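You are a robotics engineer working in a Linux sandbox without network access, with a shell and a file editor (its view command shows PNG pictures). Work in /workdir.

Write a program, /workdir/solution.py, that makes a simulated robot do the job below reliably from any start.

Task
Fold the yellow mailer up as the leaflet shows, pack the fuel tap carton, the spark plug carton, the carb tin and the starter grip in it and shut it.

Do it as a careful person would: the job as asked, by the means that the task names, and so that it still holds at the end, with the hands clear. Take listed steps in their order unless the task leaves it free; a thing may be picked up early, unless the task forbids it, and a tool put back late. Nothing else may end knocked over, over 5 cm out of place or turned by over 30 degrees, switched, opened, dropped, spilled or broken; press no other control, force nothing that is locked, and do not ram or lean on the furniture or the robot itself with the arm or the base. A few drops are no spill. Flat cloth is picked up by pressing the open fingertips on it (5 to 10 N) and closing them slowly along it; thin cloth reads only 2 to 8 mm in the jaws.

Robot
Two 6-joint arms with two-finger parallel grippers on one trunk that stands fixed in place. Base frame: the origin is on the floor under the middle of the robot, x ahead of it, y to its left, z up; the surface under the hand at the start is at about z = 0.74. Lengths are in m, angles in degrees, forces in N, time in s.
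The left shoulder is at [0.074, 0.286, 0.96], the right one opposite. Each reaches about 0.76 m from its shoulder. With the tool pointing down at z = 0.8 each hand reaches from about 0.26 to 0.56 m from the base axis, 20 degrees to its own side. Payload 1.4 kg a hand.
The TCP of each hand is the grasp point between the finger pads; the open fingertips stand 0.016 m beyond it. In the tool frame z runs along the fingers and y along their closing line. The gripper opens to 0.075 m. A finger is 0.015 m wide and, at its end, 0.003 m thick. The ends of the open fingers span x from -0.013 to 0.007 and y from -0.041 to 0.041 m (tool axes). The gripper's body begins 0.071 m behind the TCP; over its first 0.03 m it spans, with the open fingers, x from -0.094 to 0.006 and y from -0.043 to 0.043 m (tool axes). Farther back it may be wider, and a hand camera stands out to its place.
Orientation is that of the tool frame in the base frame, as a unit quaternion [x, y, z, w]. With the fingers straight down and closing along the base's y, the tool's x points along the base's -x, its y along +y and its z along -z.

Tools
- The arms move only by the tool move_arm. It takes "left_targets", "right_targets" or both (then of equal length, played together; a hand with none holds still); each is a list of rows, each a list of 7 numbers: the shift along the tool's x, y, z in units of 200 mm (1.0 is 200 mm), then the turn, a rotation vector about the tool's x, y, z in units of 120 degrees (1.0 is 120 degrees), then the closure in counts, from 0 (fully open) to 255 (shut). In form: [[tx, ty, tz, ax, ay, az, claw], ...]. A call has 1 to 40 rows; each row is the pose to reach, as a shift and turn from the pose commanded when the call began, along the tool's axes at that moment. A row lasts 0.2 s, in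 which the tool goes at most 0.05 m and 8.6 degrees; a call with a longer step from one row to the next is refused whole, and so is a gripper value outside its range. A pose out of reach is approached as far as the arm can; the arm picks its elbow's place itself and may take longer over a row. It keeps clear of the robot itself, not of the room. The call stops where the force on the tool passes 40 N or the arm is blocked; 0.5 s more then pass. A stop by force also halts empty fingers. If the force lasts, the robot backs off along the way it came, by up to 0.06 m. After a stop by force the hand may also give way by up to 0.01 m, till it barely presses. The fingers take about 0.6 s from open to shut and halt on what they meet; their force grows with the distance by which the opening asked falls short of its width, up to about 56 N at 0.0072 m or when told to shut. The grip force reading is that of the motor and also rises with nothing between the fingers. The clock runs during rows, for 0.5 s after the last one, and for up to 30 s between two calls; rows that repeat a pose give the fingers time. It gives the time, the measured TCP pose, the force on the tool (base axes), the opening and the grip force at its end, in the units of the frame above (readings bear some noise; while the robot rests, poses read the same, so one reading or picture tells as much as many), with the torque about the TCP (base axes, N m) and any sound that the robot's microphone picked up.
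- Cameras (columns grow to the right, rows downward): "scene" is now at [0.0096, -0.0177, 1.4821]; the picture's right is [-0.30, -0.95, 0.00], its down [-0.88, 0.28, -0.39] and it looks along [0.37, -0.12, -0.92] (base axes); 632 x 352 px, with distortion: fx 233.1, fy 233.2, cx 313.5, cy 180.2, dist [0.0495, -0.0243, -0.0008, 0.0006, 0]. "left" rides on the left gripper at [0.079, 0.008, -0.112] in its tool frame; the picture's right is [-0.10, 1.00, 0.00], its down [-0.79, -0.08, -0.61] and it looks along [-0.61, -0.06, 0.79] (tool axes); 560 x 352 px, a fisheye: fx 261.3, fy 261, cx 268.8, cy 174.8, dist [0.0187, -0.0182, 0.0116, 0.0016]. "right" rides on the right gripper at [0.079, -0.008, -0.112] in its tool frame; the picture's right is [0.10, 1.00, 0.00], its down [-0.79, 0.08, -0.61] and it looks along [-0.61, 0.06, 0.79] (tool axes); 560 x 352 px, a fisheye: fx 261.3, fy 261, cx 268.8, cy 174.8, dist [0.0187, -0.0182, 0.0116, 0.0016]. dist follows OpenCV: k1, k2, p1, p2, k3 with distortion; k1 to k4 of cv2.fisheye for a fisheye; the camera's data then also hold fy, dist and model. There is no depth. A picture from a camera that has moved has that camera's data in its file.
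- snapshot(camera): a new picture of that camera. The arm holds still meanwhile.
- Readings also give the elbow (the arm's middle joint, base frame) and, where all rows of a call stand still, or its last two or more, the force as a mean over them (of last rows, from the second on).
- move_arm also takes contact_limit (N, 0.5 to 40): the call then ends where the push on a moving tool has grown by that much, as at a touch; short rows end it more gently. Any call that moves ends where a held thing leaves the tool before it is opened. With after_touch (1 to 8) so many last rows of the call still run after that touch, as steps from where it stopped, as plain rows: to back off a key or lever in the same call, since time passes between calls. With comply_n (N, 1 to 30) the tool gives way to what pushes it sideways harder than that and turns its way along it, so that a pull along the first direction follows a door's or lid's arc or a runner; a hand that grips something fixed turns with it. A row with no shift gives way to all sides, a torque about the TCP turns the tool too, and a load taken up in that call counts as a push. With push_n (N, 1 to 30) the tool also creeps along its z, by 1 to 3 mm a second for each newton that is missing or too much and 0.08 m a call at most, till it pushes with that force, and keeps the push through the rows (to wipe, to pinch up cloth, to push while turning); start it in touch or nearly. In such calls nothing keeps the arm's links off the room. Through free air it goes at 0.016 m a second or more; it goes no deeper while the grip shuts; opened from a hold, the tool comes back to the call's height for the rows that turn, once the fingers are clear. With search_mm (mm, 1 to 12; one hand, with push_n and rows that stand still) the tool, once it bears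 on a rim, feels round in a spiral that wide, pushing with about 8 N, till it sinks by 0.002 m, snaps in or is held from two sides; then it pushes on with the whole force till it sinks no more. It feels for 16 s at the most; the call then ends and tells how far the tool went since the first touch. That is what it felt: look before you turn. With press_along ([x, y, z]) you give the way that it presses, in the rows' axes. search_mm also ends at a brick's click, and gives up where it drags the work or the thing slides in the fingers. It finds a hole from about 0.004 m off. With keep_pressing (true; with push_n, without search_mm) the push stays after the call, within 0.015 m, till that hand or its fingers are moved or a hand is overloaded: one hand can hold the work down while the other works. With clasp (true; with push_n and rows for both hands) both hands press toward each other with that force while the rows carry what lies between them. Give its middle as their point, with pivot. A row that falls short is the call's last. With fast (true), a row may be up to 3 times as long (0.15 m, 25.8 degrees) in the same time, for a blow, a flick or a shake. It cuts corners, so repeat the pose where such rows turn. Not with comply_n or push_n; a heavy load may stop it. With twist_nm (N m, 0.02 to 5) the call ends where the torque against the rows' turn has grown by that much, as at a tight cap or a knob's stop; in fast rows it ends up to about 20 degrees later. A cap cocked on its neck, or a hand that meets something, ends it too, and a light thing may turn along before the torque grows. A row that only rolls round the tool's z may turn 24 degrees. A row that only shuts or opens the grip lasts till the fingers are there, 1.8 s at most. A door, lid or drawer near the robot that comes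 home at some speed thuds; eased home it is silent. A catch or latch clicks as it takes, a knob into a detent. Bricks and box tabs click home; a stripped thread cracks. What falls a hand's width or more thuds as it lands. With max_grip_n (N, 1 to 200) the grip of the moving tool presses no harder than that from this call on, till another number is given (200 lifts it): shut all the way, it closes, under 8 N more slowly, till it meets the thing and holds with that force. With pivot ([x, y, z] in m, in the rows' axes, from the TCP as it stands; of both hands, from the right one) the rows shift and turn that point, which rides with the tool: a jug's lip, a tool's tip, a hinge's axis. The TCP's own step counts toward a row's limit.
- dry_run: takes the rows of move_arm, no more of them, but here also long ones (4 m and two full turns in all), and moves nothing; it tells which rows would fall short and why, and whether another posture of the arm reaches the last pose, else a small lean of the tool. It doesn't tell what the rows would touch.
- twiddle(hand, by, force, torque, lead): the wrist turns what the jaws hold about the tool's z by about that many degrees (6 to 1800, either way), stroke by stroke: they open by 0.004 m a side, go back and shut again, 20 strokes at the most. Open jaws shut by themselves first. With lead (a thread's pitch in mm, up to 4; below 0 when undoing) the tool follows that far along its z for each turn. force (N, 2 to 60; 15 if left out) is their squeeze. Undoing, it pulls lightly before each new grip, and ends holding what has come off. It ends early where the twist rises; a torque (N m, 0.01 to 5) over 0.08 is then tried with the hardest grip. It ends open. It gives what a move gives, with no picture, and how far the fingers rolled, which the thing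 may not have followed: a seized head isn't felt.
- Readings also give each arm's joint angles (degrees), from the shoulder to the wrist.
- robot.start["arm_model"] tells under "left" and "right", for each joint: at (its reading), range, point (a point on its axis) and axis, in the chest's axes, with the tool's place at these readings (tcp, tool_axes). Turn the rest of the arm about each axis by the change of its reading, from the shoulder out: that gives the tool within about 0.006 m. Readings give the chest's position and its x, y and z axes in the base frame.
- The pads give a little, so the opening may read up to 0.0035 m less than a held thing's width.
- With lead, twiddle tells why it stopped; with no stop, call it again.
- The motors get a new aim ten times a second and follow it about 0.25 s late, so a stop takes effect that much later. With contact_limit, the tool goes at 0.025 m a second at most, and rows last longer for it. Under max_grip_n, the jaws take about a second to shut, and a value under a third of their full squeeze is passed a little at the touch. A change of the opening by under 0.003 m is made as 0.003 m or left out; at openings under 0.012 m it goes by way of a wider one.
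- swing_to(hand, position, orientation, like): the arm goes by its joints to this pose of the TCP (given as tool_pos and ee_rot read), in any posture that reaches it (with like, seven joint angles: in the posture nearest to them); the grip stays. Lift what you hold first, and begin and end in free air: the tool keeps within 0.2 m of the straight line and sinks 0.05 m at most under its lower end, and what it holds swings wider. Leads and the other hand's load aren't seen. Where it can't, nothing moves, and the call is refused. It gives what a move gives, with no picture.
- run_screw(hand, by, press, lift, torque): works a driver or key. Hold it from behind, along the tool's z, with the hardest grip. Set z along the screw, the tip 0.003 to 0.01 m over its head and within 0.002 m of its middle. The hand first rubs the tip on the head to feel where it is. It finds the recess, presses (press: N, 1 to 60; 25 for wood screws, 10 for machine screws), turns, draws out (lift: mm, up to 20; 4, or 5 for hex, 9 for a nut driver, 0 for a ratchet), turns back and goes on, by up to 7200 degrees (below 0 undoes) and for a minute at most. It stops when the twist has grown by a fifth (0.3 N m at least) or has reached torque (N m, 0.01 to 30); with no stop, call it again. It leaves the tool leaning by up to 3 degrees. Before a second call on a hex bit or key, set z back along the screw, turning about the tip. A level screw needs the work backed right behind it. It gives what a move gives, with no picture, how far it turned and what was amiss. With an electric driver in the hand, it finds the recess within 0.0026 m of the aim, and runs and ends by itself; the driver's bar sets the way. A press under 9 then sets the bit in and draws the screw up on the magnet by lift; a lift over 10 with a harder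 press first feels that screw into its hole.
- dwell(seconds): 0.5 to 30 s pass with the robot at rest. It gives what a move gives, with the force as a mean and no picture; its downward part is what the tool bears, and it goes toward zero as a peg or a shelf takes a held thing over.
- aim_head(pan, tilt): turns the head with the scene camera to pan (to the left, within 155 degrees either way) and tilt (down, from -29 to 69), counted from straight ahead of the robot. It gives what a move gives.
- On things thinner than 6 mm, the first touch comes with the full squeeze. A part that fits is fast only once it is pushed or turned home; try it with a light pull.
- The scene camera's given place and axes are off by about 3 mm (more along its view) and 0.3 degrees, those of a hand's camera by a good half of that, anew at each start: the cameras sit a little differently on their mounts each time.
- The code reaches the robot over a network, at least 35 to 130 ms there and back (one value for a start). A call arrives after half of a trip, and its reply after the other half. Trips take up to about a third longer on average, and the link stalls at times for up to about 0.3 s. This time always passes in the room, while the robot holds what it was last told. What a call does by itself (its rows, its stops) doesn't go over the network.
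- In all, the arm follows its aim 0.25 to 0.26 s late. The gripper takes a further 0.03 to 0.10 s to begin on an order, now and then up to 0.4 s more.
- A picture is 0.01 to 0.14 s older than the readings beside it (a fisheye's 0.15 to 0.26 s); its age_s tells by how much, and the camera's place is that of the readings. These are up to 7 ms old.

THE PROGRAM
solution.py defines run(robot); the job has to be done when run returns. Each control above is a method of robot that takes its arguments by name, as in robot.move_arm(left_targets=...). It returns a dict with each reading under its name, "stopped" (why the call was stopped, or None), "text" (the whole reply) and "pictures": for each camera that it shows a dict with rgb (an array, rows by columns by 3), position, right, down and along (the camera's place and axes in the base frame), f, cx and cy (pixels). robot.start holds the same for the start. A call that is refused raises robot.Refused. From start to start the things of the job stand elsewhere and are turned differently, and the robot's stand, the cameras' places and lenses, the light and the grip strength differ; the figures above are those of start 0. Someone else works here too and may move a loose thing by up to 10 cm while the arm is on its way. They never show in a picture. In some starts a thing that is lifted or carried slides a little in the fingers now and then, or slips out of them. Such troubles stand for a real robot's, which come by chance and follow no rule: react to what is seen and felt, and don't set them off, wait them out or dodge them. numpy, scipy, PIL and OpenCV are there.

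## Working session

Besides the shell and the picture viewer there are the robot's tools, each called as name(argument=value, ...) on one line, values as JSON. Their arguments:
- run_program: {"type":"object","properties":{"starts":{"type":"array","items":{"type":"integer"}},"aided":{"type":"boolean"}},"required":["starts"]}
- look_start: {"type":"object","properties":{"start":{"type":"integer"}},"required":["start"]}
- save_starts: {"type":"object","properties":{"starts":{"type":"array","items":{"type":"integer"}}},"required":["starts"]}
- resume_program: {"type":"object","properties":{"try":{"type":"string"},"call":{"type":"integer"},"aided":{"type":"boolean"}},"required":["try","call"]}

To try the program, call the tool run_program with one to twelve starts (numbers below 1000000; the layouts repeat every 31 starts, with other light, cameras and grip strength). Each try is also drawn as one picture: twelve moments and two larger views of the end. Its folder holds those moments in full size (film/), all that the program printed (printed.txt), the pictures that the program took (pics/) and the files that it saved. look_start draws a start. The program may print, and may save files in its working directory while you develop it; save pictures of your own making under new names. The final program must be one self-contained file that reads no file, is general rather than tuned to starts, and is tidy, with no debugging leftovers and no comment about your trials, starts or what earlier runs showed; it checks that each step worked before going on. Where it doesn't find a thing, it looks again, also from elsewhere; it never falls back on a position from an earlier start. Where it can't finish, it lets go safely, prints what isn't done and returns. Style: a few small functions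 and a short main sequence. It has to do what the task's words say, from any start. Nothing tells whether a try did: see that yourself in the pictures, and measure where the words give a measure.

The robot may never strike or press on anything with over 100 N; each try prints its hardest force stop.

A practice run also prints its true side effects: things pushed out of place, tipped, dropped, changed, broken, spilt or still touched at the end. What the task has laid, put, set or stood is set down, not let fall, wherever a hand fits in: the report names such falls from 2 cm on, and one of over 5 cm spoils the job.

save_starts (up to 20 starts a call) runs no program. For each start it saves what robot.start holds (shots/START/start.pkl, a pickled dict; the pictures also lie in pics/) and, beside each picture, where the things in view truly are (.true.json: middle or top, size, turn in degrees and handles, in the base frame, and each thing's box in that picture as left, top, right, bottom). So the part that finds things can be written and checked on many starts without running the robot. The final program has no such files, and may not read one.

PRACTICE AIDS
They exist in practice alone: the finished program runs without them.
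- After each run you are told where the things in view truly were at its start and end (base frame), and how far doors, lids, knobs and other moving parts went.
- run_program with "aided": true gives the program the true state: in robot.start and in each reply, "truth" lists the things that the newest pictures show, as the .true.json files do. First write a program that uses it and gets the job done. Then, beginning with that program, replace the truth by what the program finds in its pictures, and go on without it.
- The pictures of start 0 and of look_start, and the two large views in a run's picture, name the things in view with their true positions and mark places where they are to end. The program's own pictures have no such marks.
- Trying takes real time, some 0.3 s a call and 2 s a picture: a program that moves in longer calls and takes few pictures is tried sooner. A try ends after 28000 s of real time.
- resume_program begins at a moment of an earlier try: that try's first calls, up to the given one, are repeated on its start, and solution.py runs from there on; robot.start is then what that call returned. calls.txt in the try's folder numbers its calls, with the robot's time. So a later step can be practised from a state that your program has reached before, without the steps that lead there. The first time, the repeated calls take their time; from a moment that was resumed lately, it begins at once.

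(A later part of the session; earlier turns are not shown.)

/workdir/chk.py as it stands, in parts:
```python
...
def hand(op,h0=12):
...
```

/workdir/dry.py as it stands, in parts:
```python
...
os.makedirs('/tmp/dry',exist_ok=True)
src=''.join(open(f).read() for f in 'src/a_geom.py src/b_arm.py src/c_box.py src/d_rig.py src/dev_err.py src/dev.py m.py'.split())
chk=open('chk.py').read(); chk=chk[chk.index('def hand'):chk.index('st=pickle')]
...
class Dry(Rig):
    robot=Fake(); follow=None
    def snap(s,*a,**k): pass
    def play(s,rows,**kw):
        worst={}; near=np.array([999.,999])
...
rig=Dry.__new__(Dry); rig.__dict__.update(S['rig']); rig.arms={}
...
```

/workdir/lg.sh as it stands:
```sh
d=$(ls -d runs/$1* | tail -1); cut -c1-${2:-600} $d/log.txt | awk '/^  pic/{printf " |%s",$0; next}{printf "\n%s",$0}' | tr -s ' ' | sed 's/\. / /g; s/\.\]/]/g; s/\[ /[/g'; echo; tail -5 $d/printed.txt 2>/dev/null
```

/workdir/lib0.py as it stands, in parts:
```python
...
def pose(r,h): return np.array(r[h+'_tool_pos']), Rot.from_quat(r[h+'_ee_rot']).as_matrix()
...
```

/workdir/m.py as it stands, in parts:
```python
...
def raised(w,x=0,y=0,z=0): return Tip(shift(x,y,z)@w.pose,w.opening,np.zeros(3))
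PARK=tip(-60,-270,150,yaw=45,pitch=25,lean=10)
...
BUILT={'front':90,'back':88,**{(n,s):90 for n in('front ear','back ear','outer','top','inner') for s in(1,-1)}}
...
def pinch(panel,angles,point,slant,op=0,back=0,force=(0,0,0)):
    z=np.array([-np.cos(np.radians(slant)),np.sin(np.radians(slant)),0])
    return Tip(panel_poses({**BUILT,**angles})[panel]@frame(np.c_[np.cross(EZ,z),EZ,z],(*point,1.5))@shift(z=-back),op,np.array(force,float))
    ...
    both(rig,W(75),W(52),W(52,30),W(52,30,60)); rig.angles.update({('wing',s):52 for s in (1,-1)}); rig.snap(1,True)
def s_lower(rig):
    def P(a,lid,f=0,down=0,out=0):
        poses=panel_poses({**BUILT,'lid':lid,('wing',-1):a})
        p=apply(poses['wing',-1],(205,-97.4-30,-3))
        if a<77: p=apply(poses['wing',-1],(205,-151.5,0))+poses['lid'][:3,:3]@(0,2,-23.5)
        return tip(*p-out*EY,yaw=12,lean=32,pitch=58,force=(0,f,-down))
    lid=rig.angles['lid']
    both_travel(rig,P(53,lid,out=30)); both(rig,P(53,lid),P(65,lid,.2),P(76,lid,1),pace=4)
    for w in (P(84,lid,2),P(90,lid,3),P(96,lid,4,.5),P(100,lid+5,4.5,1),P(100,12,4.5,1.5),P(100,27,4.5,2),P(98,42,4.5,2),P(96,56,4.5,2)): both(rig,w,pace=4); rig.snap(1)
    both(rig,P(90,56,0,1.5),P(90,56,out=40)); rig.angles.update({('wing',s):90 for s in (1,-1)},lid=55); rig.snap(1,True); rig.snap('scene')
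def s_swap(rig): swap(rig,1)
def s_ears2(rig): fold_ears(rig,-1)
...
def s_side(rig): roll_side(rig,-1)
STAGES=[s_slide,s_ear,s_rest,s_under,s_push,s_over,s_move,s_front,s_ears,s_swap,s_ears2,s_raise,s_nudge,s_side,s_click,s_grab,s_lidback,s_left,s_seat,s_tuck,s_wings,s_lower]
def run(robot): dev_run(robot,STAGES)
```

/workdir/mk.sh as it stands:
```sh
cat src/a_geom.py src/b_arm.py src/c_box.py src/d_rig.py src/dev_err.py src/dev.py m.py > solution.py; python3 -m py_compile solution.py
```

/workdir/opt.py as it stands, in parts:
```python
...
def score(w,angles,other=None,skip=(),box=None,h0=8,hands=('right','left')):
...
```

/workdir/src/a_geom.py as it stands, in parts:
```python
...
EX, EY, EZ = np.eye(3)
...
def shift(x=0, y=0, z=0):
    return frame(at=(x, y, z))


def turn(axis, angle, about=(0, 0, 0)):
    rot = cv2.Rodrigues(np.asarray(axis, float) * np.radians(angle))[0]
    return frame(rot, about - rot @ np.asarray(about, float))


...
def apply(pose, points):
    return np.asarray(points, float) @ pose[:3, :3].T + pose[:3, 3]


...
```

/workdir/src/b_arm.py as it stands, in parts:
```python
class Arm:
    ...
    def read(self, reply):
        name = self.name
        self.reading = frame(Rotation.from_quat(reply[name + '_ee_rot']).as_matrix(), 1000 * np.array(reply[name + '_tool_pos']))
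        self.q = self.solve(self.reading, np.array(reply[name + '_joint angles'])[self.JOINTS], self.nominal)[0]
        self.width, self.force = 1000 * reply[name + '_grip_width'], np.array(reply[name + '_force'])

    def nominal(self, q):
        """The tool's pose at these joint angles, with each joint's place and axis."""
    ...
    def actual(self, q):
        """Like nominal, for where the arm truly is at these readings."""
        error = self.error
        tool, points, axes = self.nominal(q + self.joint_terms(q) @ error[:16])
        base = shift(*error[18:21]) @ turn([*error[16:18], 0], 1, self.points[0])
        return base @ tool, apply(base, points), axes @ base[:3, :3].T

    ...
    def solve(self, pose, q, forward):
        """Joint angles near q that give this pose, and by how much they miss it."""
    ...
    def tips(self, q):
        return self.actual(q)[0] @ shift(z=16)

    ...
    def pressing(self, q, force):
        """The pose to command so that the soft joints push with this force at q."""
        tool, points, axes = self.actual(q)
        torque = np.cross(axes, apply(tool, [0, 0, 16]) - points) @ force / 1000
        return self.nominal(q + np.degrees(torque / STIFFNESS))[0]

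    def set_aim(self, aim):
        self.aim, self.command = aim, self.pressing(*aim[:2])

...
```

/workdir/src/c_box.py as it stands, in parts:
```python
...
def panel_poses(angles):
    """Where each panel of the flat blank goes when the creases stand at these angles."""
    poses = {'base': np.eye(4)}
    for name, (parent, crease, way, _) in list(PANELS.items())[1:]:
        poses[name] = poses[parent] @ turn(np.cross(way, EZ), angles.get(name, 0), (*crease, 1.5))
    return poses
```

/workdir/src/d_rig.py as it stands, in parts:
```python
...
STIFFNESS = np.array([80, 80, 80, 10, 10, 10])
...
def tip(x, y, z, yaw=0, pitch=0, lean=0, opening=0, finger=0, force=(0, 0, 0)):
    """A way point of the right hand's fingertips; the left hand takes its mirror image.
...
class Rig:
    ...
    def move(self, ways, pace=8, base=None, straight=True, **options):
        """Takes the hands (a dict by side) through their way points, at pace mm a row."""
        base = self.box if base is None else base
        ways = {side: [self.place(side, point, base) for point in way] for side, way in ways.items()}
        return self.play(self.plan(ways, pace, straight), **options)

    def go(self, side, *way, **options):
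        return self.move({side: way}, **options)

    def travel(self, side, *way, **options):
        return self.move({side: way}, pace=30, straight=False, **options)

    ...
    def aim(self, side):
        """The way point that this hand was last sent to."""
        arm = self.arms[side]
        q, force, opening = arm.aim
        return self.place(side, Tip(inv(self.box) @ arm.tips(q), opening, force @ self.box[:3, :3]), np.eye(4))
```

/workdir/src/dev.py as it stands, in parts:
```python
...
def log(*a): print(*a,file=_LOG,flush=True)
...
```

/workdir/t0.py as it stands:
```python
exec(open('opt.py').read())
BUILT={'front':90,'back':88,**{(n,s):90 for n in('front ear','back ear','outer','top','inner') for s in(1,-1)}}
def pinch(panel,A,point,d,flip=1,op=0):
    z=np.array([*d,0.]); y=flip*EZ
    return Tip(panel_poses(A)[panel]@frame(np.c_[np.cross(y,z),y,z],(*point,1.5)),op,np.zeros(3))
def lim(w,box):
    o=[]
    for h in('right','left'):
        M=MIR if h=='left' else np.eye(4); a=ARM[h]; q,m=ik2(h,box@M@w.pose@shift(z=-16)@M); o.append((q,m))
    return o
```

```bash
cd /workdir && sh lg.sh 051
```

```text
241 L [53 -110 144] e [-0.7 -1.2 -5.8] F [-0.3 -1.1 0.2] w 0.0
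241 R [53 -110 144] e [-2 1.6 -3.8] F [-0.5 -1.2 -0.3] w 0.0
242 L [52 -105 144] e [-3.3 1.2 -5.7] F [0.7 -1.8 0 ] w 0.0
242 R [52 -105 144] e [-3.9 2.4 -3.4] F [0 -1.8 -1.7] w 0.0 | pic0 Rw=83 Lw=85
244 L [52 -102 144] e [-4.1 3.4 -5 ] F [0.3 -2.7 -0.1] w 0.0
244 R [52 -102 144] e [-5.2 4.8 -2.5] F [2.4 -2.2 -1.9] w 0.0 | pic1 Rw=92 Lw=94 back=90
246 L [51 -99 144] e [-6.7 7.2 -5.3] F [-0.4 -2.5 0.9] w 0.0
246 R [51 -99 144] e [-8.5 8.5 -3 ] F [-2 -1.5 0.9] w 0.0 | pic2 box[2 3 1 -1 0] Rw=101 Lw=106
248 L [44 -97 142] e [-11.7 17.7 -4.8] F [-0.3 0.3 -1 ] w 0.0
248 R [44 -97 142] e [-12.2 18.5 -1.7] F [-0.4 -0.1 -0.5] w 0.0 | pic3 box[20 47 0 -11 0] Rw=64 lid=-6 Lw=57
250 L [26 -97 134] e [-14.5 16 -8.7] F [0.4 -0.3 -1 ] w 0.0
250 R [26 -97 134] e [-15.1 19.7 -3.5] F [0.9 0.1 -0.7] w 0.0 | pic4 box[17 52 0 -13 0] Rw=55
252 L [9 -97 120] e [-15.4 14.5 -8.1] F [0.3 0.1 -0.1] w 0.0
252 R [9 -97 120] e [-16.9 16.3 -4.4] F [-0.1 0.3 1.3] w 0.0 | pic5 box[17 52 0 -13 0]
254 L [-3 -98 103] e [-14.8 14.5 -8 ] F [0.6 0.3 0.1] w 0.0
254 R [-3 -98 103] e [-16.8 16.5 -3.5] F [-0.1 0 1.1] w 0.0 | pic6 box[17 52 0 -13 0]
256 L [-10 -99 84] e [-13.8 13.4 -6.3] F [0.4 -0.6 0.2] w 0.0
256 R [-10 -99 84] e [-16.3 16.4 -3.2] F [0.4 0.7 2 ] w 0.0 | pic7 box[17 52 0 -13 0]
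258 L [-10 -142 85] e [-1.3 -0.4 -4.3] F [0.2 1.3 2.9] w 0.0
258 R [-10 -142 85] e [-4 3.2 -2.7] F [0 0.3 -1.1] w 0.0 | pic8 box[17 52 0 -13 0] | pic9 
== stage 21 s_lower done at call 261
```

```bash
cd /workdir
python3 - <<'E'
s=open('m.py').read()
old=s[s.index("def s_lower"):s.index("def s_swap")]
s=s.replace(old,'''def flatten_wing(rig,side):
    H=lambda op,z=36,f=0:tip(-25,-105,z,pitch=35,opening=op,force=(0,0,-f))
    rig.travel(-side,raised(H(30),-40,0,70)); rig.go(-side,H(30),H(0),H(0,f=10),max_grip_n=20); rig.snap(side,True)
    lid=rig.angles['lid']
    def S(y,front,op,f=0):
        w=pinch('lid',{'lid':lid},(203,y),82,op,force=(0,f,0))
        return w._replace(pose=w.pose@shift(0,front-op/2))
    rig.travel(side,S(-165,32,44)); rig.go(side,S(-125,32,44),S(-110,32,44,1),S(-97,32,44,2.5),S(-66,32,40,2.5),S(-64,11,14),pace=5); rig.robot.dwell(seconds=4); rig.snap(side)
    rig.go(side,S(-66,50,60),S(-140,50,60)); rig.angles['wing',side]=97; rig.travel(side,PARK)
    rig.go(-side,H(0),H(30),raised(H(30),-40,0,70)); rig.travel(-side,PARK); rig.snap(side,True)
def s_flat(rig): flatten_wing(rig,1); flatten_wing(rig,-1)
def on_tuck(lid,a,r,force=(0,0,0),d=3,**tilt):
    return tip(*apply(panel_poses({**BUILT,'lid':lid,'tuck':a})['tuck'],(259.5+r,-25,-d)),force=force,**tilt)
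def s_lower(rig):
    T=lambda lid,a,f=0,d=3:on_tuck(lid,a,25,(0,0,-f),d,yaw=50,pitch=50)
    lid=rig.angles['lid']
    rig.travel(-1,raised(T(lid,54),-20,-60,50),T(lid,54,d=20)); rig.go(-1,T(lid,54))
    for w in (T(10,58,2),T(25,62,3),T(40,66,3.3),T(55,70,3.5)): rig.go(-1,w,pace=5); rig.snap(1)
def s_swap''' [:-len('def s_swap')])
s=s.replace("s_wings,s_lower]","s_wings,s_flat,s_lower]")
open('m.py','w').write(s)
E
sh mk.sh; python3 dry.py 048 21 2>&1 | tail -28
```

```text
== s_flat
R[ -65. -105.  106.] 9  
R[ -25. -105.   36.] 17   R:RFe=-1f@12 R:Ri=-1f@12 R:Ro=-1f@12 R:Rt=-1f@12
TROUBLE the left hand cannot reach [480. 167. 879.]
```

```bash
cd /workdir && cp t0.py t.py && cat >> t.py <<'E'
box=shift(410,0,740)
for yaw in (0,10,20):
  for g in (65,73,82):
      out=[]
      for y,front,op,a in ((-160,32,50,53),(-110,32,50,68),(-66,32,46,135),(-64,11,24,168)):
        A={**BUILT,'lid':-7,'tuck':54,('wing',-1):a}; w=pinch('lid',A,(203,y),(-np.cos(np.radians(g)),np.sin(np.radians(g))),1,op)
        P=w.pose@shift(0,front); P=turn(EZ,-yaw,P[:3,3])@P@shift(0,-op/2); w=w._replace(pose=P)
        sc=score(w,A,skip=(('wing',-1),'lid'),box=box); k=min(sc,key=sc.get); out.append(f'{sc[k]:.0f}{k}')
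      print(yaw,g,*out)
E
python3 t.py
```

```text
0 65 25j3l 35j4r 4tuck:f 2tuck:f
0 73 17j3l 20j4r 10tuck:f 6tuck:f
0 82 -99reachr 2j4r 7j4r 7j4r
10 65 36j4r 40j4r 3tuck:f 2tuck:f
10 73 20j4r 26j4r 13tuck:f 6tuck:f
10 82 3j4r 12j4l 22tuck:f 17tuck:f
20 65 42j4r 45tuck:f 7tuck:f 2tuck:f
20 73 29j4r 39j4l 18tuck:f 8tuck:f
20 82 17j4l 31j4l 28tuck:f 20tuck:f
```

```bash
cd /workdir && python3 - <<'E'
s=open('m.py').read()
s=s.replace('''        w=pinch('lid',{'lid':lid},(203,y),82,op,force=(0,f,0))
        return w._replace(pose=w.pose@shift(0,front-op/2))''','''        w=pinch('lid',{'lid':lid},(203,y),80,op,force=(0,f,0)); T=w.pose@shift(0,front)
        return w._replace(pose=turn(EZ,-18,T[:3,3])@T@shift(0,-op/2))''')
s=s.replace("rig.travel(side,S(-165,32,44)); rig.go(side,S(-125,32,44),S(-110,32,44,1),S(-97,32,44,2.5),S(-66,32,40,2.5),S(-64,11,14),pace=5)","rig.travel(side,S(-165,32,50)); rig.go(side,S(-125,32,50),S(-110,32,50,.5),S(-97,32,50,2.5),S(-66,32,45,2.5),S(-64,7,18),pace=5)").replace("S(-66,50,60),S(-140,50,60)","S(-70,52,72),S(-140,52,72)")
open('m.py','w').write(s)
E
sh mk.sh; python3 dry.py 048 21 2>&1 | tail -28
```

```text
== s_flat
R[ -65. -105.  106.] 9  
R[ -25. -105.   36.] 17   R:RFe=-1f@12 R:Ri=-1f@12 R:Ro=-1f@12 R:Rt=-1f@12
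L[  73. -173.  138.] 9  
L[ 82. -67. 137.] 25   L:Lw=-1f@12 L:lid=3f@24
L[  63. -151.  140.] 12   L:Lw=-0f@0
L[ -60. -270.  150.] 13  
R[ -65. -105.  106.] 17   R:RFe=-1f@0 R:Ri=-1f@0 R:Ro=-1f@0 R:Rt=-1f@0
R[ -60. -270.  150.] 14  
L[ -65. -105.  106.] 14  
L[ -25. -105.   36.] 17   L:LFe=-1f@12 L:Li=-1f@12 L:Lo=-1f@12 L:Lt=-1f@12
R[  73. -173.  138.] 12  
R[ 82. -67. 137.] 26   R:Rw=-1f@24 R:lid=3f@25
R[  63. -151.  140.] 12   R:Rw=-1f@0
R[ -60. -270.  150.] 13  
L[ -65. -105.  106.] 17   L:LFe=-1f@0 L:Li=-1f@0 L:Lo=-1f@0 L:Lt=-1f@0
L[ -60. -270.  150.] 14  
== s_lower
R[ 88. -25. 226.] 12  
R[ 76. -25. 214.] 3   R:tuck=-1f@2
R[ 30. -25. 207.] 10   R:tuck=-1f@2
R[ -7. -25. 191.] 8  
R[-37. -25. 165.] 8  
R[-59. -25. 133.] 8  
```

resume_program(try="runs/048_start20", call=239, aided=true)

```text
start 20: the program ran to its end; ended at 712 s after 36 calls; force stops 0; side effects: kit mailer flap is still touched; picture: runs/052_start20/film.png
truly, at the start (base frame, m): yellow mailer middle [0.411, -0.061, 0.741], turned -89.0 degrees; fuel tap carton middle [0.423, -0.414, 0.751], turned -45.0 degrees; yellow mailer inside top [0.415, -0.061, 0.743], turned -89.0 degrees; spark plug carton middle [0.306, 0.289, 0.751], turned 96.0 degrees; carb tin middle [0.548, -0.286, 0.749], turned -132.0 degrees; starter grip middle [0.581, 0.199, 0.749], turned 118.0 degrees; yellow mailer left front ear middle [0.312, 0.072, 0.741], turned to -0.0 degrees (shut 90.0, open 0.0); yellow mailer front wall middle [0.313, -0.063, 0.741], turned to 0.0 degrees (shut 90.0, open 0.0); yellow mailer left outer wall middle [0.409, 0.079, 0.741], turned to 0.0 degrees (shut 90.0, open 0.0); yellow mailer left wall top middle [0.408, 0.114, 0.741], turned to 0.0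 degrees (shut 90.0, open 0.0); yellow mailer left inner wall middle [0.408, 0.148, 0.741], turned to 0.0 degrees (shut 90.0, open 0.0); yellow mailer right front ear middle [0.316, -0.198, 0.741], turned to -0.0 degrees (shut 90.0, open 0.0); yellow mailer right outer wall middle [0.413, -0.201, 0.741], turned to 0.0 degrees (shut 90.0, open 0.0); yellow mailer right wall top middle [0.414, -0.236, 0.741], turned to 0.0 degrees (shut 90.0, open 0.0); yellow mailer left back ear middle [0.506, 0.075, 0.741], turned to 0.0 degrees (shut 90.0, open 0.0); yellow mailer right inner wall middle [0.414, -0.27, 0.741], turned to 0.0 degrees (shut 90.0, open 0.0)
truly, at the end (base frame, m): yellow mailer middle [0.408, 0.008, 0.741], turned -90.0 degrees; yellow mailer inside top [0.412, 0.008, 0.743], turned -90.0 degrees; spark plug carton middle [0.306, 0.289, 0.751], turned 96.0 degrees; carb tin middle [0.548, -0.286, 0.749], turned -132.0 degrees; starter grip middle [0.583, 0.172, 0.749], turned 119.0 degrees; yellow mailer tuck flap middle [0.349, 0.008, 0.866], turned to 76.3 degrees (shut 90.0, open 0.0); yellow mailer lid middle [0.422, 0.008, 0.844], turned to 51.3 degrees (shut 90.0, open 0.0); yellow mailer right lid wing middle [0.406, -0.086, 0.826], turned to 97.1 degrees (shut 90.0, open 0.0); yellow mailer front wall middle [0.342, 0.008, 0.773], turned to 89.6 degrees (shut 90.0, open 0.0); yellow mailer right wall top middle [0.408, -0.097, 0.805], turned to 80.1 degrees (shut 90.0, open 0.0); yellow mailer right front ear middle [0.371, -0.097, 0.772], turned to 89.6 degrees (shut 90.0, open 0.0); yellow mailer right inner wall middle [0.408, -0.093, 0.775], turned to 99.2 degrees (shut 90.0, open 0.0); yellow mailer right outer wall middle [0.408, -0.1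, 0.773], turned to 89.6 degrees (shut 90.0, open 0.0); yellow mailer left lid wing middle [0.407, 0.106, 0.826], turned to 88.1 degrees (shut 90.0, open 0.0); yellow mailer left wall top middle [0.409, 0.113, 0.805], turned to 80.2 degrees (shut 90.0, open 0.0); yellow mailer back wall middle [0.474, 0.008, 0.773], turned to 91.2 degrees (shut 90.0, open 0.0)
truly, parts that move: yellow mailer left front ear turns from 90 (shut) to 0 (open) degrees: -0 at the start, -0 to 89.9 on the way, 89.8 at the end; yellow mailer front wall turns from 90 (shut) to 0 (open) degrees: 0 at the start, 0 to 89.6 on the way, 89.6 at the end; yellow mailer left outer wall turns from 90 (shut) to 0 (open) degrees: 0 at the start, 0 to 90.3 on the way, 89.6 at the end; yellow mailer left wall top turns from 90 (shut) to 0 (open) degrees: 0 at the start, 0 to 80.5 on the way, 80.2 at the end; yellow mailer left inner wall turns from 90 (shut) to 0 (open) degrees: 0 at the start, 0 to 99.9 on the way, 99 at the end; yellow mailer right front ear turns from 90 (shut) to 0 (open) degrees: -0 at the start, -0 to 89.9 on the way, 89.6 at the end; yellow mailer right outer wall turns from 90 (shut) to 0 (open) degrees: 0 at the start, 0 to 90.3 on the way, 89.6 at the end; yellow mailer right wall top turns from 90 (shut) to 0 (open) degrees: 0 at the start, 0 to 80.1 on the way, 80.1 at the end
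```

```bash
cd /workdir && sh lg.sh 052
```

```text
241 R [-25 -105 36] e [-7.5 2.7 -3.3] F [1.1 0.9 7.4] w 9.1 | pic0 box[-2 4 0 1 0]
244 L [82 -67 137] e [-1.7 -3.7 -2.4] F [-1.6 -2.1 1.7] w 17.9 | pic1 box[1 -1 2 0 1] Lw=163 lid=-9
247 L [63 -151 140] e [-3.5 2.4 -6 ] F [-0.2 0.5 -0.8] w 71.6
249 R [-65 -105 106] e [-3.4 0.8 -3 ] F [2.5 1.1 -0.4] w 30.0 | pic2 box[2 -0 0 0 0] Lw=86 Ri=99 lid=-7
253 L [-25 -105 36] e [-4.4 -0.8 -6.4] F [-1.1 0.7 11.3] w 9.1 | pic3 box[-1 2 0 -1 0]
256 R [82 -67 137] e [-3 2 0.6] F [-1.9 -2.8 1.7] w 21.3 | pic4 Rw=168 lid=-8
259 R [63 -151 140] e [-3.3 3.7 -4.8] F [0 0.7 -1 ] w 71.4
261 L [-65 -105 106] e [-1.7 -2.7 -7.4] F [-0.4 -0.8 -1.3] w 30.0 | pic5 Rw=97
== stage 21 s_flat done at call 264
266 R [78 -25 214] e [-1.3 4.1 -2 ] F [1.2 0.5 -0.1] w 0.0
267 R [30 -25 207] e [-0.9 3.3 -1.8] F [1.2 0.6 1.8] w 0.0 | pic6 box[-2 0 0 0 0] lid=9 back=91
269 R [-7 -25 191] e [-3.8 3.8 -1.2] F [0.5 0.1 4.1] w 0.0 | pic7 box[-2 0 0 0 0] tuck=80 lid=17
271 R [-37 -25 165] e [-8.3 3.1 -5.8] F [1.3 1.3 3.8] w 0.0 | pic8 box[-2 0 0 0 0] lid=36
273 R [-59 -25 133] e [-14 -3.4 -10.3] F [0.5 0.4 1.2] w 0.0 | pic9 tuck=76 lid=51 Lw=88
== stage 22 s_lower done at call 275
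```

```bash
cd /workdir && python3 - <<'E'
s=open('src/b_arm.py').read()
s=s.replace('''    def set_aim(self''','''    def load(self):
        """The force with which the fingertips push now, from how far the soft joints trail their command."""
        tool, points, axes = self.actual(self.q)
        lever = np.cross(axes, apply(tool, [0, 0, 16]) - points) / 1000
        trail = self.nominal(self.q)[0][:3, 3] - self.pressing(*self.aim[:2])[:3, 3]
        return self.aim[1] + np.linalg.solve(lever.T / STIFFNESS @ lever, self.tips(self.aim[0])[:3, 3] - self.tips(self.q)[:3, 3]) / 1000

    def set_aim(self''').replace("        trail = self.nominal(self.q)[0][:3, 3] - self.pressing(*self.aim[:2])[:3, 3]\n","")
open('src/b_arm.py','w').write(s)
s=open('src/d_rig.py').read()
s=s.replace('''    def travel(''','''    def load(self, side):
        """The hand's push in the box's frame, mirrored for the left hand."""
        return self.arms[side].load() @ self.box[:3, :3] * [1, -side, 1]

    def travel(''')
open('src/d_rig.py','w').write(s)
s=open('m.py').read()
s=s.replace("def s_swap",'''def follow(rig,side,*way,cap=12,**k):
    for w in way:
        f=rig.load(side); f*=min(1,cap/np.linalg.norm(f))
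        rig.go(side,w._replace(force=f),**k); log('   load',rig.load(side)); rig.snap('scene')
def s_shut(rig):
    S=lambda x,z,f=0:tip(x,-40,z,yaw=90,pitch=30,force=(0,0,-f))
    rig.travel(1,raised(S(110,100),0,-80,30)); rig.go(1,S(92,90),S(89,10),S(89,0),S(89,0,14),pace=6)
    T=lambda lid,a,d=3:on_tuck(lid,a,27,d=d,yaw=50,pitch=50)
    follow(rig,-1,T(53,85),T(54,95),T(55,104),T(56,112),T(57,114),T(62,114),T(67,113),T(71,110),pace=4)
    rig.go(-1,T(71,95),raised(T(71,95),-20,0,40)); rig.snap('scene')
    P=lambda lid,f=0,d=3:tip(*apply(panel_poses({**BUILT,'lid':lid})['lid'],(240,0,-d)),pitch=20,force=(0,0,-f))
    rig.travel(-1,P(60,d=30)); rig.go(-1,P(70),P(80,2),P(91,5),P(91,12),pace=4); rig.robot.dwell(seconds=3); rig.snap('scene')
    rig.go(-1,P(91),P(80,d=60)); rig.snap('scene'); rig.robot.dwell(seconds=20); rig.snap('scene')
def s_swap''').replace("s_flat,s_lower]","s_flat,s_lower,s_shut]")
open('m.py','w').write(s)
E
sh mk.sh; python3 - <<'E'
import re
s=open('/workdir/dry.py').read()
if 'def load' not in s: s=s.replace("    def snap(s,*a,**k): pass","    def snap(s,*a,**k): pass\n    def load(s,side): return np.ones(3)*1e-3")
open('/workdir/dry.py','w').write(s)
E
python3 dry.py 052 23 2>&1 | tail -28
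```

```text
== s_shut
L[ 110. -120.  130.] 10  
L[ 89. -40.   0.] 42   L:lid=-1b@32 L:back=-1f@32 L:Lw=2b@32 L:Lt=13b@32 L:Li=13b@32
R[-54. -25. 130.] 4   R:tuck=-1f@3
R[-52. -25. 124.] 2   R:tuck=-1f@1
R[-50. -25. 120.] 2   R:tuck=-1f@1 R:lid=6f@1
R[-47. -25. 116.] 2   R:tuck=-1f@1 R:lid=3f@1
R[-47. -25. 113.] 1   R:tuck=-1f@0 R:lid=4f@0
R[-51. -25. 103.] 3   R:tuck=-1f@0 R:lid=3f@0
R[-55. -25.  93.] 3   R:tuck=-1f@2
R[-58. -25.  84.] 3   R:tuck=-1f@2
R[-84. -25. 126.] 7   R:tuck=-1f@0
R[ -8.  -0. 150.] 12 near[14. 53.]  R:lid=-1f@6 R:tuck=-1f@4
R[-42.  -0.  71.] 30 near[14. 70.]  R:tuck=-1f@14 R:lid=-1f@14
R[-27.  -0. 148.] 16 near[14. 70.]  R:tuck=-1f@0 R:lid=-1f@0
```

```bash
cd /workdir && python3 - <<'E'
s=open('m.py').read()
s=s.replace('''    S=lambda x,z,f=0:tip(x,-40,z,yaw=90,pitch=30,force=(0,0,-f))
    rig.travel(1,raised(S(110,100),0,-80,30)); rig.go(1,S(92,90),S(89,10),S(89,0),S(89,0,14),pace=6)''','''    S=lambda x,z,f=0,y=-40:tip(x,y,z,lean=55,pitch=-3,force=(0,0,-f))
    rig.travel(1,S(80,70,y=-150)); rig.go(1,S(84,15,y=-100),S(78,10),S(76,1),S(76,1,12),pace=6)''')
s=s.replace("(240,0,-d)),pitch=20,","(240,-20,-d)),pitch=20,lean=15,")
open('m.py','w').write(s)
E
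sh mk.sh; python3 dry.py 052 23 2>&1 | tail -28 | cut -c1-150 | grep -v 'R:tuck=-1f@.$'
```

```text
== s_shut
L[  80. -150.   70.] 10  
L[ 76. -40.   1.] 34   L:base=2f@26 L:back=2f@26 L:Lo=5f@26 L:Lt=8b@26 L:Li=10b@26
R[-50. -25. 120.] 2   R:tuck=-1f@1 R:lid=6f@1
R[-47. -25. 116.] 2   R:tuck=-1f@1 R:lid=3f@1
R[-47. -25. 113.] 1   R:tuck=-1f@0 R:lid=4f@0
R[-51. -25. 103.] 3   R:tuck=-1f@0 R:lid=3f@0
R[ -8. -20. 150.] 10   R:tuck=-1f@4 R:lid=-1f@6
R[-42. -20.  71.] 30   R:tuck=-1f@12 R:lid=-1f@14 R:Rw=12b@22
R[-27. -20. 148.] 16   R:lid=-1f@0 R:tuck=-1f@0 R:Rw=12b@0
```

resume_program(try="runs/052_start20", call=275, aided=true)

```text
start 20: the program ran to its end; ended at 774 s after 29 calls; force stops 0; side effects: kit mailer back is still touched; kit mailer flap is still touched; kit grip is still touched; picture: runs/053_start20/film.png
truly, at the start (base frame, m): yellow mailer middle [0.411, -0.061, 0.741], turned -89.0 degrees; fuel tap carton middle [0.423, -0.414, 0.751], turned -45.0 degrees; yellow mailer inside top [0.415, -0.061, 0.743], turned -89.0 degrees; spark plug carton middle [0.306, 0.289, 0.751], turned 96.0 degrees; carb tin middle [0.548, -0.286, 0.749], turned -132.0 degrees; starter grip middle [0.581, 0.199, 0.749], turned 118.0 degrees; yellow mailer left front ear middle [0.312, 0.072, 0.741], turned to -0.0 degrees (shut 90.0, open 0.0); yellow mailer front wall middle [0.313, -0.063, 0.741], turned to 0.0 degrees (shut 90.0, open 0.0); yellow mailer left outer wall middle [0.409, 0.079, 0.741], turned to 0.0 degrees (shut 90.0, open 0.0); yellow mailer left wall top middle [0.408, 0.114, 0.741], turned to 0.0 degrees (shut 90.0, open 0.0); yellow mailer left inner wall middle [0.408, 0.148, 0.741], turned to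 0.0 degrees (shut 90.0, open 0.0); yellow mailer right front ear middle [0.316, -0.198, 0.741], turned to -0.0 degrees (shut 90.0, open 0.0); yellow mailer right outer wall middle [0.413, -0.201, 0.741], turned to 0.0 degrees (shut 90.0, open 0.0); yellow mailer right wall top middle [0.414, -0.236, 0.741], turned to 0.0 degrees (shut 90.0, open 0.0); yellow mailer left back ear middle [0.506, 0.075, 0.741], turned to 0.0 degrees (shut 90.0, open 0.0); yellow mailer right inner wall middle [0.414, -0.27, 0.741], turned to 0.0 degrees (shut 90.0, open 0.0)
truly, at the end (base frame, m): yellow mailer middle [0.426, 0.01, 0.754], turned -70.0 degrees; fuel tap carton middle [0.423, -0.414, 0.751], turned -45.0 degrees; yellow mailer inside top [0.43, 0.012, 0.755], turned -70.0 degrees; spark plug carton middle [0.306, 0.289, 0.751], turned 96.0 degrees; carb tin middle [0.548, -0.286, 0.749], turned -132.0 degrees; starter grip middle [0.586, 0.14, 0.749], turned 119.0 degrees; yellow mailer back wall middle [0.493, 0.035, 0.773], turned to 90.2 degrees (shut 90.0, open 0.0); yellow mailer tuck flap middle [0.423, 0.009, 0.928], turned to 53.3 degrees (shut 90.0, open 0.0); yellow mailer front wall middle [0.371, -0.01, 0.798], turned to 89.7 degrees (shut 90.0, open 0.0); yellow mailer left inner wall middle [0.397, 0.108, 0.787], turned to 99.0 degrees (shut 90.0, open 0.0); yellow mailer left outer wall middle [0.394, 0.114, 0.785], turned to 89.6 degrees (shut 90.0, open 0.0); yellow mailer lid middle [0.474, 0.028, 0.863], turned to 35.1 degrees (shut 90.0, open 0.0); yellow mailer left wall top middle [0.401, 0.113, 0.817], turned to 80.3 degrees (shut 90.0, open 0.0); yellow mailer left lid wing middle [0.419, 0.112, 0.854], turned to 88.6 degrees (shut 90.0,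 open 0.0); yellow mailer right lid wing middle [0.486, -0.068, 0.854], turned to 97.0 degrees (shut 90.0, open 0.0); yellow mailer right back ear middle [0.502, -0.074, 0.777], turned to 89.6 degrees (shut 90.0, open 0.0)
truly, parts that move: yellow mailer left front ear turns from 90 (shut) to 0 (open) degrees: -0 at the start, -0 to -0 on the way, -0 at the end; yellow mailer front wall turns from 90 (shut) to 0 (open) degrees: 0 at the start, 0 to 89.7 on the way, 89.7 at the end; yellow mailer left outer wall turns from 90 (shut) to 0 (open) degrees: 0 at the start, 0 to 90.3 on the way, 89.6 at the end; yellow mailer left wall top turns from 90 (shut) to 0 (open) degrees: 0 at the start, 0 to 80.5 on the way, 80.3 at the end; yellow mailer left inner wall turns from 90 (shut) to 0 (open) degrees: 0 at the start, 0 to 99.9 on the way, 99 at the end; yellow mailer right front ear turns from 90 (shut) to 0 (open) degrees: -0 at the start, -0 to -0 on the way, -0 at the end; yellow mailer right outer wall turns from 90 (shut) to 0 (open) degrees: 0 at the start, 0 to 90.3 on the way, 89.6 at the end; yellow mailer right wall top turns from 90 (shut) to 0 (open) degrees: 0 at the start, 0 to 80.1 on the way, 80.1 at the end
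```

```bash
cd /workdir && sh lg.sh 053
```

```text
277 L [76 -40 1] e [2.8 -4 -4.8] F [2.5 -2.8 14.9] w 0.0
278 R [-54 -25 130] e [-9.1 -5.8 -9.1] F [-1.9 -0.5 1.9] w 0.0
 load [3.6 1.2 -3 ] | pic0 box[7 0 0 2 0]
280 R [-52 -25 124] e [-1 -2.1 -0.9] F [-3.2 -1.5 1.7] w 0.0
 load [4.4 2.4 -4.1] | pic1 box[9 11 0 8 0] tuck=80 lid=50
282 R [-50 -25 120] e [-0.3 -1.6 -0.5] F [-3.2 -1.3 2.4] w 0.0
 load [4.9 3.2 -4.8] | pic2 box[10 11 0 8 0] tuck=86
284 R [-47 -25 116] e [-0.4 -0.3 -1.4] F [-1.6 -0.6 2.1] w 0.0
 load [4.4 2.6 -3.9] | pic3 box[9 12 0 8 0] tuck=91 lid=51
286 R [-47 -25 113] e [-0.3 -0.1 0.5] F [-1.8 -0.7 2.2] w 0.0
 load [4.9 3.1 -4.6] | pic4 box[9 12 0 8 0]
288 R [-51 -25 103] e [1.6 1 1.8] F [-1.5 -1.6 2.7] w 0.0
 load [4.7 2.9 -4.6] | pic5 box[9 13 0 8 0] tuck=94 lid=55
290 R [-55 -25 93] e [0.8 0 1.4] F [-2.2 -2.5 2 ] w 0.0
 load [5.1 3.5 -5.5] | pic6 box[9 13 0 8 0] tuck=92 lid=60
292 R [-58 -25 84] e [-0 -0.5 -1.5] F [-2.1 -1.7 1.8] w 0.0
 load [4.3 2.7 -4.2] | pic7 box[9 13 0 8 0] tuck=90 lid=65
294 R [-84 -25 126] e [-5.6 0.4 -3.1] F [0 -0.2 -1.5] w 0.0 | pic8 box[9 13 0 8 0] tuck=55 lid=36
297 R [-42 -20 71] e [-42.3 -33 -34 ] F [-2.2 1.2 3.5] w 0.0 | pic9 box[20 -1 17 22 14] back=90 tuck=74 lid=71
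300 R [-27 -20 148] e [-7.3 0.8 -5.5] F [-0.1 0.6 -0.4] w 0.0 | pic10 box[17 1 13 20 11] tuck=53 lid=35 | pic11 box[17 1 13 20 11]
== stage 23 s_shut done at call 304
```

```bash
cd /workdir && python3 - <<'E'
s=open('m.py').read()
s=s.replace("def on_tuck(lid,a,r,force=(0,0,0),d=3,**tilt):","def on_tuck(lid,a,r,force=(0,0,0),d=3,y=-25,**tilt):").replace("(259.5+r,-25,-d)","(259.5+r,y,-d)")
old=s[s.index("    T=lambda lid,a,d=3:on_tuck(lid,a,27"):s.index("    P=lambda lid,f=0,d=3:tip(*apply(panel_poses({**BUILT,'lid':lid})['lid'],(240")]
s=s.replace(old,'''    T=lambda lid,a,f=0,d=3:on_tuck(lid,a,36,(f,0,-1.5*(f>0)),d,48,yaw=35,pitch=45)
    rig.go(-1,raised(T(30,54),0,-60,30),T(30,54,d=15),T(30,54),T(42,65,.1),T(52,80,.7),pace=6); rig.snap('scene',True)
    for w in (T(54,95,2),T(55,108,3),T(56,118,3.3),T(62,118,3.3),T(68,116,3.3)): rig.go(-1,w,pace=4); rig.snap('scene',True)
    rig.go(-1,T(68,95),raised(T(68,95),-20,0,60)); rig.snap('scene',True)
''')
s=s.replace("rig.go(1,S(84,15,y=-100),S(78,10),S(76,1),S(76,1,12),pace=6)","rig.go(1,S(84,15,y=-100),S(78,10),S(73,1),S(73,1,10),pace=6)")
open('m.py','w').write(s)
E
sh mk.sh; python3 dry.py 052 23 2>&1 | tail -28 | cut -c1-150 | grep -v 'R:tuck=-1f@.$'
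```

```text
== s_shut
L[  80. -150.   70.] 10  
L[ 73. -40.   1.] 33   L:back=-1f@26 L:base=-1f@26 L:Lo=2f@26 L:LBe=3f@26 L:lid=4f@26 L:Lt=5b@26 L:Li=7b@26
R[-61.  48. 128.] 43   R:tuck=4f@42
R[-51.  48. 110.] 3   R:tuck=-1f@0 R:lid=6f@2
R[-46.  48. 106.] 2   R:tuck=-1f@1 R:lid=2f@1
R[-50.  48.  94.] 4   R:tuck=-1f@0 R:lid=1f@0
R[-53.  48.  81.] 4   R:tuck=-1f@3 R:lid=3f@2
R[ -8. -20. 150.] 8   R:tuck=1f@4 R:lid=2f@4
R[-42. -20.  71.] 30   R:tuck=-1f@12 R:lid=-1f@14 R:Rw=12b@22
R[-27. -20. 148.] 16   R:lid=-1f@0 R:tuck=-1f@0 R:Rw=12b@0
```

resume_program(try="runs/052_start20", call=275, aided=true)

```text
start 20: the program ran to its end; ended at 781 s after 26 calls; force stops 0; side effects: kit mailer back is still touched; kit mailer flap is still touched; kit grip is still touched; picture: runs/054_start20/film.png
truly, at the start (base frame, m): yellow mailer middle [0.411, -0.061, 0.741], turned -89.0 degrees; fuel tap carton middle [0.423, -0.414, 0.751], turned -45.0 degrees; yellow mailer inside top [0.415, -0.061, 0.743], turned -89.0 degrees; spark plug carton middle [0.306, 0.289, 0.751], turned 96.0 degrees; carb tin middle [0.548, -0.286, 0.749], turned -132.0 degrees; starter grip middle [0.581, 0.199, 0.749], turned 118.0 degrees; yellow mailer left front ear middle [0.312, 0.072, 0.741], turned to -0.0 degrees (shut 90.0, open 0.0); yellow mailer front wall middle [0.313, -0.063, 0.741], turned to 0.0 degrees (shut 90.0, open 0.0); yellow mailer left outer wall middle [0.409, 0.079, 0.741], turned to 0.0 degrees (shut 90.0, open 0.0); yellow mailer left wall top middle [0.408, 0.114, 0.741], turned to 0.0 degrees (shut 90.0, open 0.0); yellow mailer left inner wall middle [0.408, 0.148, 0.741], turned to 0.0 degrees (shut 90.0, open 0.0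); yellow mailer right front ear middle [0.316, -0.198, 0.741], turned to -0.0 degrees (shut 90.0, open 0.0); yellow mailer right outer wall middle [0.413, -0.201, 0.741], turned to 0.0 degrees (shut 90.0, open 0.0); yellow mailer right wall top middle [0.414, -0.236, 0.741], turned to 0.0 degrees (shut 90.0, open 0.0); yellow mailer left back ear middle [0.506, 0.075, 0.741], turned to 0.0 degrees (shut 90.0, open 0.0); yellow mailer right inner wall middle [0.414, -0.27, 0.741], turned to 0.0 degrees (shut 90.0, open 0.0)
truly, at the end (base frame, m): yellow mailer middle [0.441, -0.018, 0.754], turned -65.0 degrees; fuel tap carton middle [0.423, -0.414, 0.751], turned -45.0 degrees; yellow mailer inside top [0.445, -0.016, 0.755], turned -65.0 degrees; spark plug carton middle [0.306, 0.289, 0.751], turned 96.0 degrees; carb tin middle [0.548, -0.286, 0.749], turned -132.0 degrees; starter grip middle [0.585, 0.14, 0.749], turned 119.0 degrees; yellow mailer back wall middle [0.505, 0.013, 0.773], turned to 90.2 degrees (shut 90.0, open 0.0); yellow mailer tuck flap middle [0.433, -0.021, 0.915], turned to 70.2 degrees (shut 90.0, open 0.0); yellow mailer left inner wall middle [0.403, 0.077, 0.787], turned to 99.0 degrees (shut 90.0, open 0.0); yellow mailer left outer wall middle [0.4, 0.083, 0.786], turned to 89.6 degrees (shut 90.0, open 0.0); yellow mailer front wall middle [0.388, -0.043, 0.798], turned to 89.7 degrees (shut 90.0, open 0.0); yellow mailer left wall top middle [0.407, 0.083, 0.817], turned to 80.3 degrees (shut 90.0, open 0.0); yellow mailer left lid wing middle [0.423, 0.082, 0.852], turned to 88.6 degrees (shut 90.0, open 0.0); yellow mailer lid middle [0.484, 0.003, 0.861], turned to 37.9 degrees (shut 90.0, open 0.0); yellow mailer right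 lid wing middle [0.505, -0.091, 0.852], turned to 97.0 degrees (shut 90.0, open 0.0); yellow mailer right inner wall middle [0.491, -0.106, 0.787], turned to 99.1 degrees (shut 90.0, open 0.0)
truly, parts that move: yellow mailer left front ear turns from 90 (shut) to 0 (open) degrees: -0 at the start, -0 to -0 on the way, -0 at the end; yellow mailer front wall turns from 90 (shut) to 0 (open) degrees: 0 at the start, 0 to 89.7 on the way, 89.7 at the end; yellow mailer left outer wall turns from 90 (shut) to 0 (open) degrees: 0 at the start, 0 to 89.7 on the way, 89.6 at the end; yellow mailer left wall top turns from 90 (shut) to 0 (open) degrees: 0 at the start, 0 to 80.3 on the way, 80.3 at the end; yellow mailer left inner wall turns from 90 (shut) to 0 (open) degrees: 0 at the start, 0 to 99 on the way, 99 at the end; yellow mailer right front ear turns from 90 (shut) to 0 (open) degrees: -0 at the start, -0 to 89.6 on the way, 89.6 at the end; yellow mailer right outer wall turns from 90 (shut) to 0 (open) degrees: 0 at the start, 0 to 89.6 on the way, 89.6 at the end; yellow mailer right wall top turns from 90 (shut) to 0 (open) degrees: 0 at the start, 0 to 80.2 on the way, 80.2 at the end
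```

```bash
cd /workdir && sh lg.sh 054
```

```text
277 L [73 -40 1] e [5.8 -3.5 -4 ] F [0.8 -1.6 11.9] w 0.0
279 R [-61 48 128] e [-4.5 0.5 2.1] F [0 1.2 1.9] w 0.0 | pic0 box[6 1 0 0 0] tuck=65
281 R [-57 48 117] e [-6.8 -0.8 -0.8] F [-2.2 -1.2 2.2] w 0.0 | pic1 tuck=82 lid=54
283 R [-51 48 110] e [-7.9 1.2 2.1] F [-4.7 -2.1 2.6] w 0.0 | pic2 box[-1 3 0 -2 0] tuck=91 back=90 lid=55
285 R [-46 48 106] e [-10.3 -2.5 -1.6] F [-4.1 -2 3.2] w 0.0 | pic3 tuck=104 lid=57
287 R [-50 48 94] e [-0.4 0.8 3.5] F [-2.7 -1.6 2.1] w 0.0 | pic4 tuck=112 lid=44
289 R [-53 48 81] e [1.6 0.8 6.1] F [-2.6 -1 1.7] w 0.0 | pic5 tuck=114 lid=48
291 R [-86 48 145] e [-6.2 -2.1 -3.5] F [0.1 -1.6 -1.3] w 0.0 | pic6 tuck=64 lid=32
294 R [-42 -20 71] e [-40.8 -34.4 -36.3] F [-0.9 -0 1.8] w 0.0 | pic7 box[31 -33 0 29 0] tuck=74 lid=69
297 R [-27 -20 148] e [-8.7 2 -4.6] F [-0.4 0.1 -0.9] w 0.0 | pic8 box[29 -29 14 27 12] tuck=71 lid=38 | pic9 box[29 -30 13 27 11]
== stage 23 s_shut done at call 301
```

```bash
cd /workdir && python3 - <<'E'
s=open('m.py').read()
old=s[s.index("def s_shut"):s.index("def s_swap")]
s=s.replace(old,'''def on_top(lid,s,force=(0,0,0),d=3,y=-10): return tip(*apply(panel_poses({**BUILT,'lid':lid})['lid'],(129.5+s,y,-d)),lean=40,pitch=15,force=force)
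def s_shut(rig):
    A=lambda lid,fx=0,fz=0,d=3:on_top(lid,75,(-fx,0,-fz),d)
    B=lambda lid,a,f=0,d=3:on_tuck(lid,a,33,(f,0,0),d,-5,yaw=40,pitch=55)
    rig.travel(1,raised(A(51),0,-70,60)); rig.go(1,A(51,d=15),A(51),A(53,1,2)); rig.go(-1,raised(rig.aim(-1),-10,0,20),B(53,50,d=10),pace=6); rig.snap('scene',True)
    for a,b in ((A(54,1.3,2.3),B(54,75,.5)),(A(54,2.5,2.5),B(54,95,2.5)),(A(56,3.5,3),B(56,114,4)),(A(62,3.5,3),B(62,116,4)),(A(70,3.5,3),B(70,114,4))):
        rig.move({1:[a],-1:[b]},pace=4); rig.snap('scene')
    rig.move({1:[A(71,1,3)],-1:[B(70,90,d=10)]},pace=4); rig.snap('scene',True); rig.travel(-1,PARK)
    rig.go(1,A(80,.5,3),A(91,0,5),A(91,0,12),pace=4); rig.robot.dwell(seconds=3); rig.snap('scene')
    rig.go(1,A(91),A(80,d=60)); rig.snap('scene'); rig.robot.dwell(seconds=20); rig.snap('scene')
''')
open('m.py','w').write(s)
E
sh mk.sh; python3 dry.py 052 23 2>&1 | tail -28 | cut -c1-150
```

```text
== s_shut
L[ 15. -80. 177.] 13  
L[ 13. -10. 115.] 15   L:lid=3f@14
R[-67.  -5. 151.] 8  
L[ 12. -10. 114.] R[-63.  -5. 128.] 6   L:lid=2f@5 R:tuck=3f@5
L[ 12. -10. 114.] R[-55.  -5. 119.] 3   R:tuck=-1f@2 L:lid=2f@0
L[ 11. -10. 112.] R[-48.  -5. 110.] 4   R:tuck=-1f@0 L:lid=-1f@3 L:Lw=13b@3
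L[  6. -10. 106.] R[-51.  -5.  97.] 4   R:tuck=-1f@0 L:lid=-1f@3 L:Lw=5b@3 L:tuck=14b@3
L[  1. -10.  97.] R[-55.  -5.  80.] 5   L:lid=-1f@2 L:Lw=-1b@4 R:tuck=-1f@0 L:tuck=9b@4
L[  0. -10.  96.] R[-75.  -5.  87.] 6   L:Lw=-1b@0 L:lid=-1f@5 R:tuck=-1f@5 L:tuck=8b@5
R[ -60. -270.  150.] 14   R:tuck=-1f@0 R:Rw=-1f@4 R:lid=-0f@2
L[ -6. -10.  70.] 14   L:lid=-1f@0 L:Lw=-1b@0 L:tuck=-0b@6
L[  8. -10. 140.] 15   L:lid=-1f@6 L:Lw=-1b@8 L:tuck=-0b@6
```

resume_program(try="runs/052_start20", call=275, aided=true)

```text
start 20: the program ran to its end; ended at 768 s after 25 calls; force stops 0; side effects: none; picture: runs/055_start20/film.png
truly, at the start (base frame, m): yellow mailer middle [0.411, -0.061, 0.741], turned -89.0 degrees; fuel tap carton middle [0.423, -0.414, 0.751], turned -45.0 degrees; yellow mailer inside top [0.415, -0.061, 0.743], turned -89.0 degrees; spark plug carton middle [0.306, 0.289, 0.751], turned 96.0 degrees; carb tin middle [0.548, -0.286, 0.749], turned -132.0 degrees; starter grip middle [0.581, 0.199, 0.749], turned 118.0 degrees; yellow mailer left front ear middle [0.312, 0.072, 0.741], turned to -0.0 degrees (shut 90.0, open 0.0); yellow mailer front wall middle [0.313, -0.063, 0.741], turned to 0.0 degrees (shut 90.0, open 0.0); yellow mailer left outer wall middle [0.409, 0.079, 0.741], turned to 0.0 degrees (shut 90.0, open 0.0); yellow mailer left wall top middle [0.408, 0.114, 0.741], turned to 0.0 degrees (shut 90.0, open 0.0); yellow mailer left inner wall middle [0.408, 0.148, 0.741], turned to 0.0 degrees (shut 90.0, open 0.0); yellow mailer right front ear middle [0.316, -0.198, 0.741], turned to -0.0 degrees (shut 90.0, open 0.0); yellow mailer right outer wall middle [0.413, -0.201, 0.741], turned to 0.0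 degrees (shut 90.0, open 0.0); yellow mailer right wall top middle [0.414, -0.236, 0.741], turned to 0.0 degrees (shut 90.0, open 0.0); yellow mailer left back ear middle [0.506, 0.075, 0.741], turned to 0.0 degrees (shut 90.0, open 0.0); yellow mailer right inner wall middle [0.414, -0.27, 0.741], turned to 0.0 degrees (shut 90.0, open 0.0)
truly, at the end (base frame, m): yellow mailer middle [0.415, 0.008, 0.741], turned -75.0 degrees; fuel tap carton middle [0.423, -0.414, 0.751], turned -45.0 degrees; yellow mailer inside top [0.419, 0.009, 0.743], turned -75.0 degrees; spark plug carton middle [0.306, 0.289, 0.751], turned 96.0 degrees; carb tin middle [0.548, -0.286, 0.749], turned -132.0 degrees; starter grip middle [0.583, 0.172, 0.749], turned 119.0 degrees; yellow mailer lid middle [0.426, 0.01, 0.841], turned to 55.0 degrees (shut 90.0, open 0.0); yellow mailer tuck flap middle [0.347, -0.01, 0.872], turned to 43.0 degrees (shut 90.0, open 0.0); yellow mailer left lid wing middle [0.387, 0.101, 0.822], turned to 89.0 degrees (shut 90.0, open 0.0); yellow mailer left wall top middle [0.389, 0.109, 0.805], turned to 80.3 degrees (shut 90.0, open 0.0); yellow mailer front wall middle [0.351, -0.009, 0.773], turned to 91.0 degrees (shut 90.0, open 0.0); yellow mailer left inner wall middle [0.39, 0.106, 0.775], turned to 99.0 degrees (shut 90.0, open 0.0); yellow mailer right lid wing middle [0.436, -0.084, 0.822], turned to 96.9 degrees (shut 90.0, open 0.0); yellow mailer back wall middle [0.479, 0.024, 0.773], turned to 91.2 degrees (shut 90.0, open 0.0); yellow mailer left outer wall middle [0.388, 0.113, 0.773], turned to 89.7 degrees (shut 90.0, open 0.0); yellow mailer right wall top middle [0.442, -0.094, 0.805], turned to 80.1 degrees (shut 90.0, open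 0.0)
truly, parts that move: yellow mailer left front ear turns from 90 (shut) to 0 (open) degrees: -0 at the start, -0 to -0 on the way, -0 at the end; yellow mailer front wall turns from 90 (shut) to 0 (open) degrees: 0 at the start, 0 to 91.1 on the way, 91 at the end; yellow mailer left outer wall turns from 90 (shut) to 0 (open) degrees: 0 at the start, 0 to 89.7 on the way, 89.7 at the end; yellow mailer left wall top turns from 90 (shut) to 0 (open) degrees: 0 at the start, 0 to 80.3 on the way, 80.3 at the end; yellow mailer left inner wall turns from 90 (shut) to 0 (open) degrees: 0 at the start, 0 to 99 on the way, 99 at the end; yellow mailer right front ear turns from 90 (shut) to 0 (open) degrees: -0 at the start, -0 to 89.6 on the way, 89.6 at the end; yellow mailer right outer wall turns from 90 (shut) to 0 (open) degrees: 0 at the start, 0 to 89.6 on the way, 89.6 at the end; yellow mailer right wall top turns from 90 (shut) to 0 (open) degrees: 0 at the start, 0 to 80.1 on the way, 80.1 at the end
```

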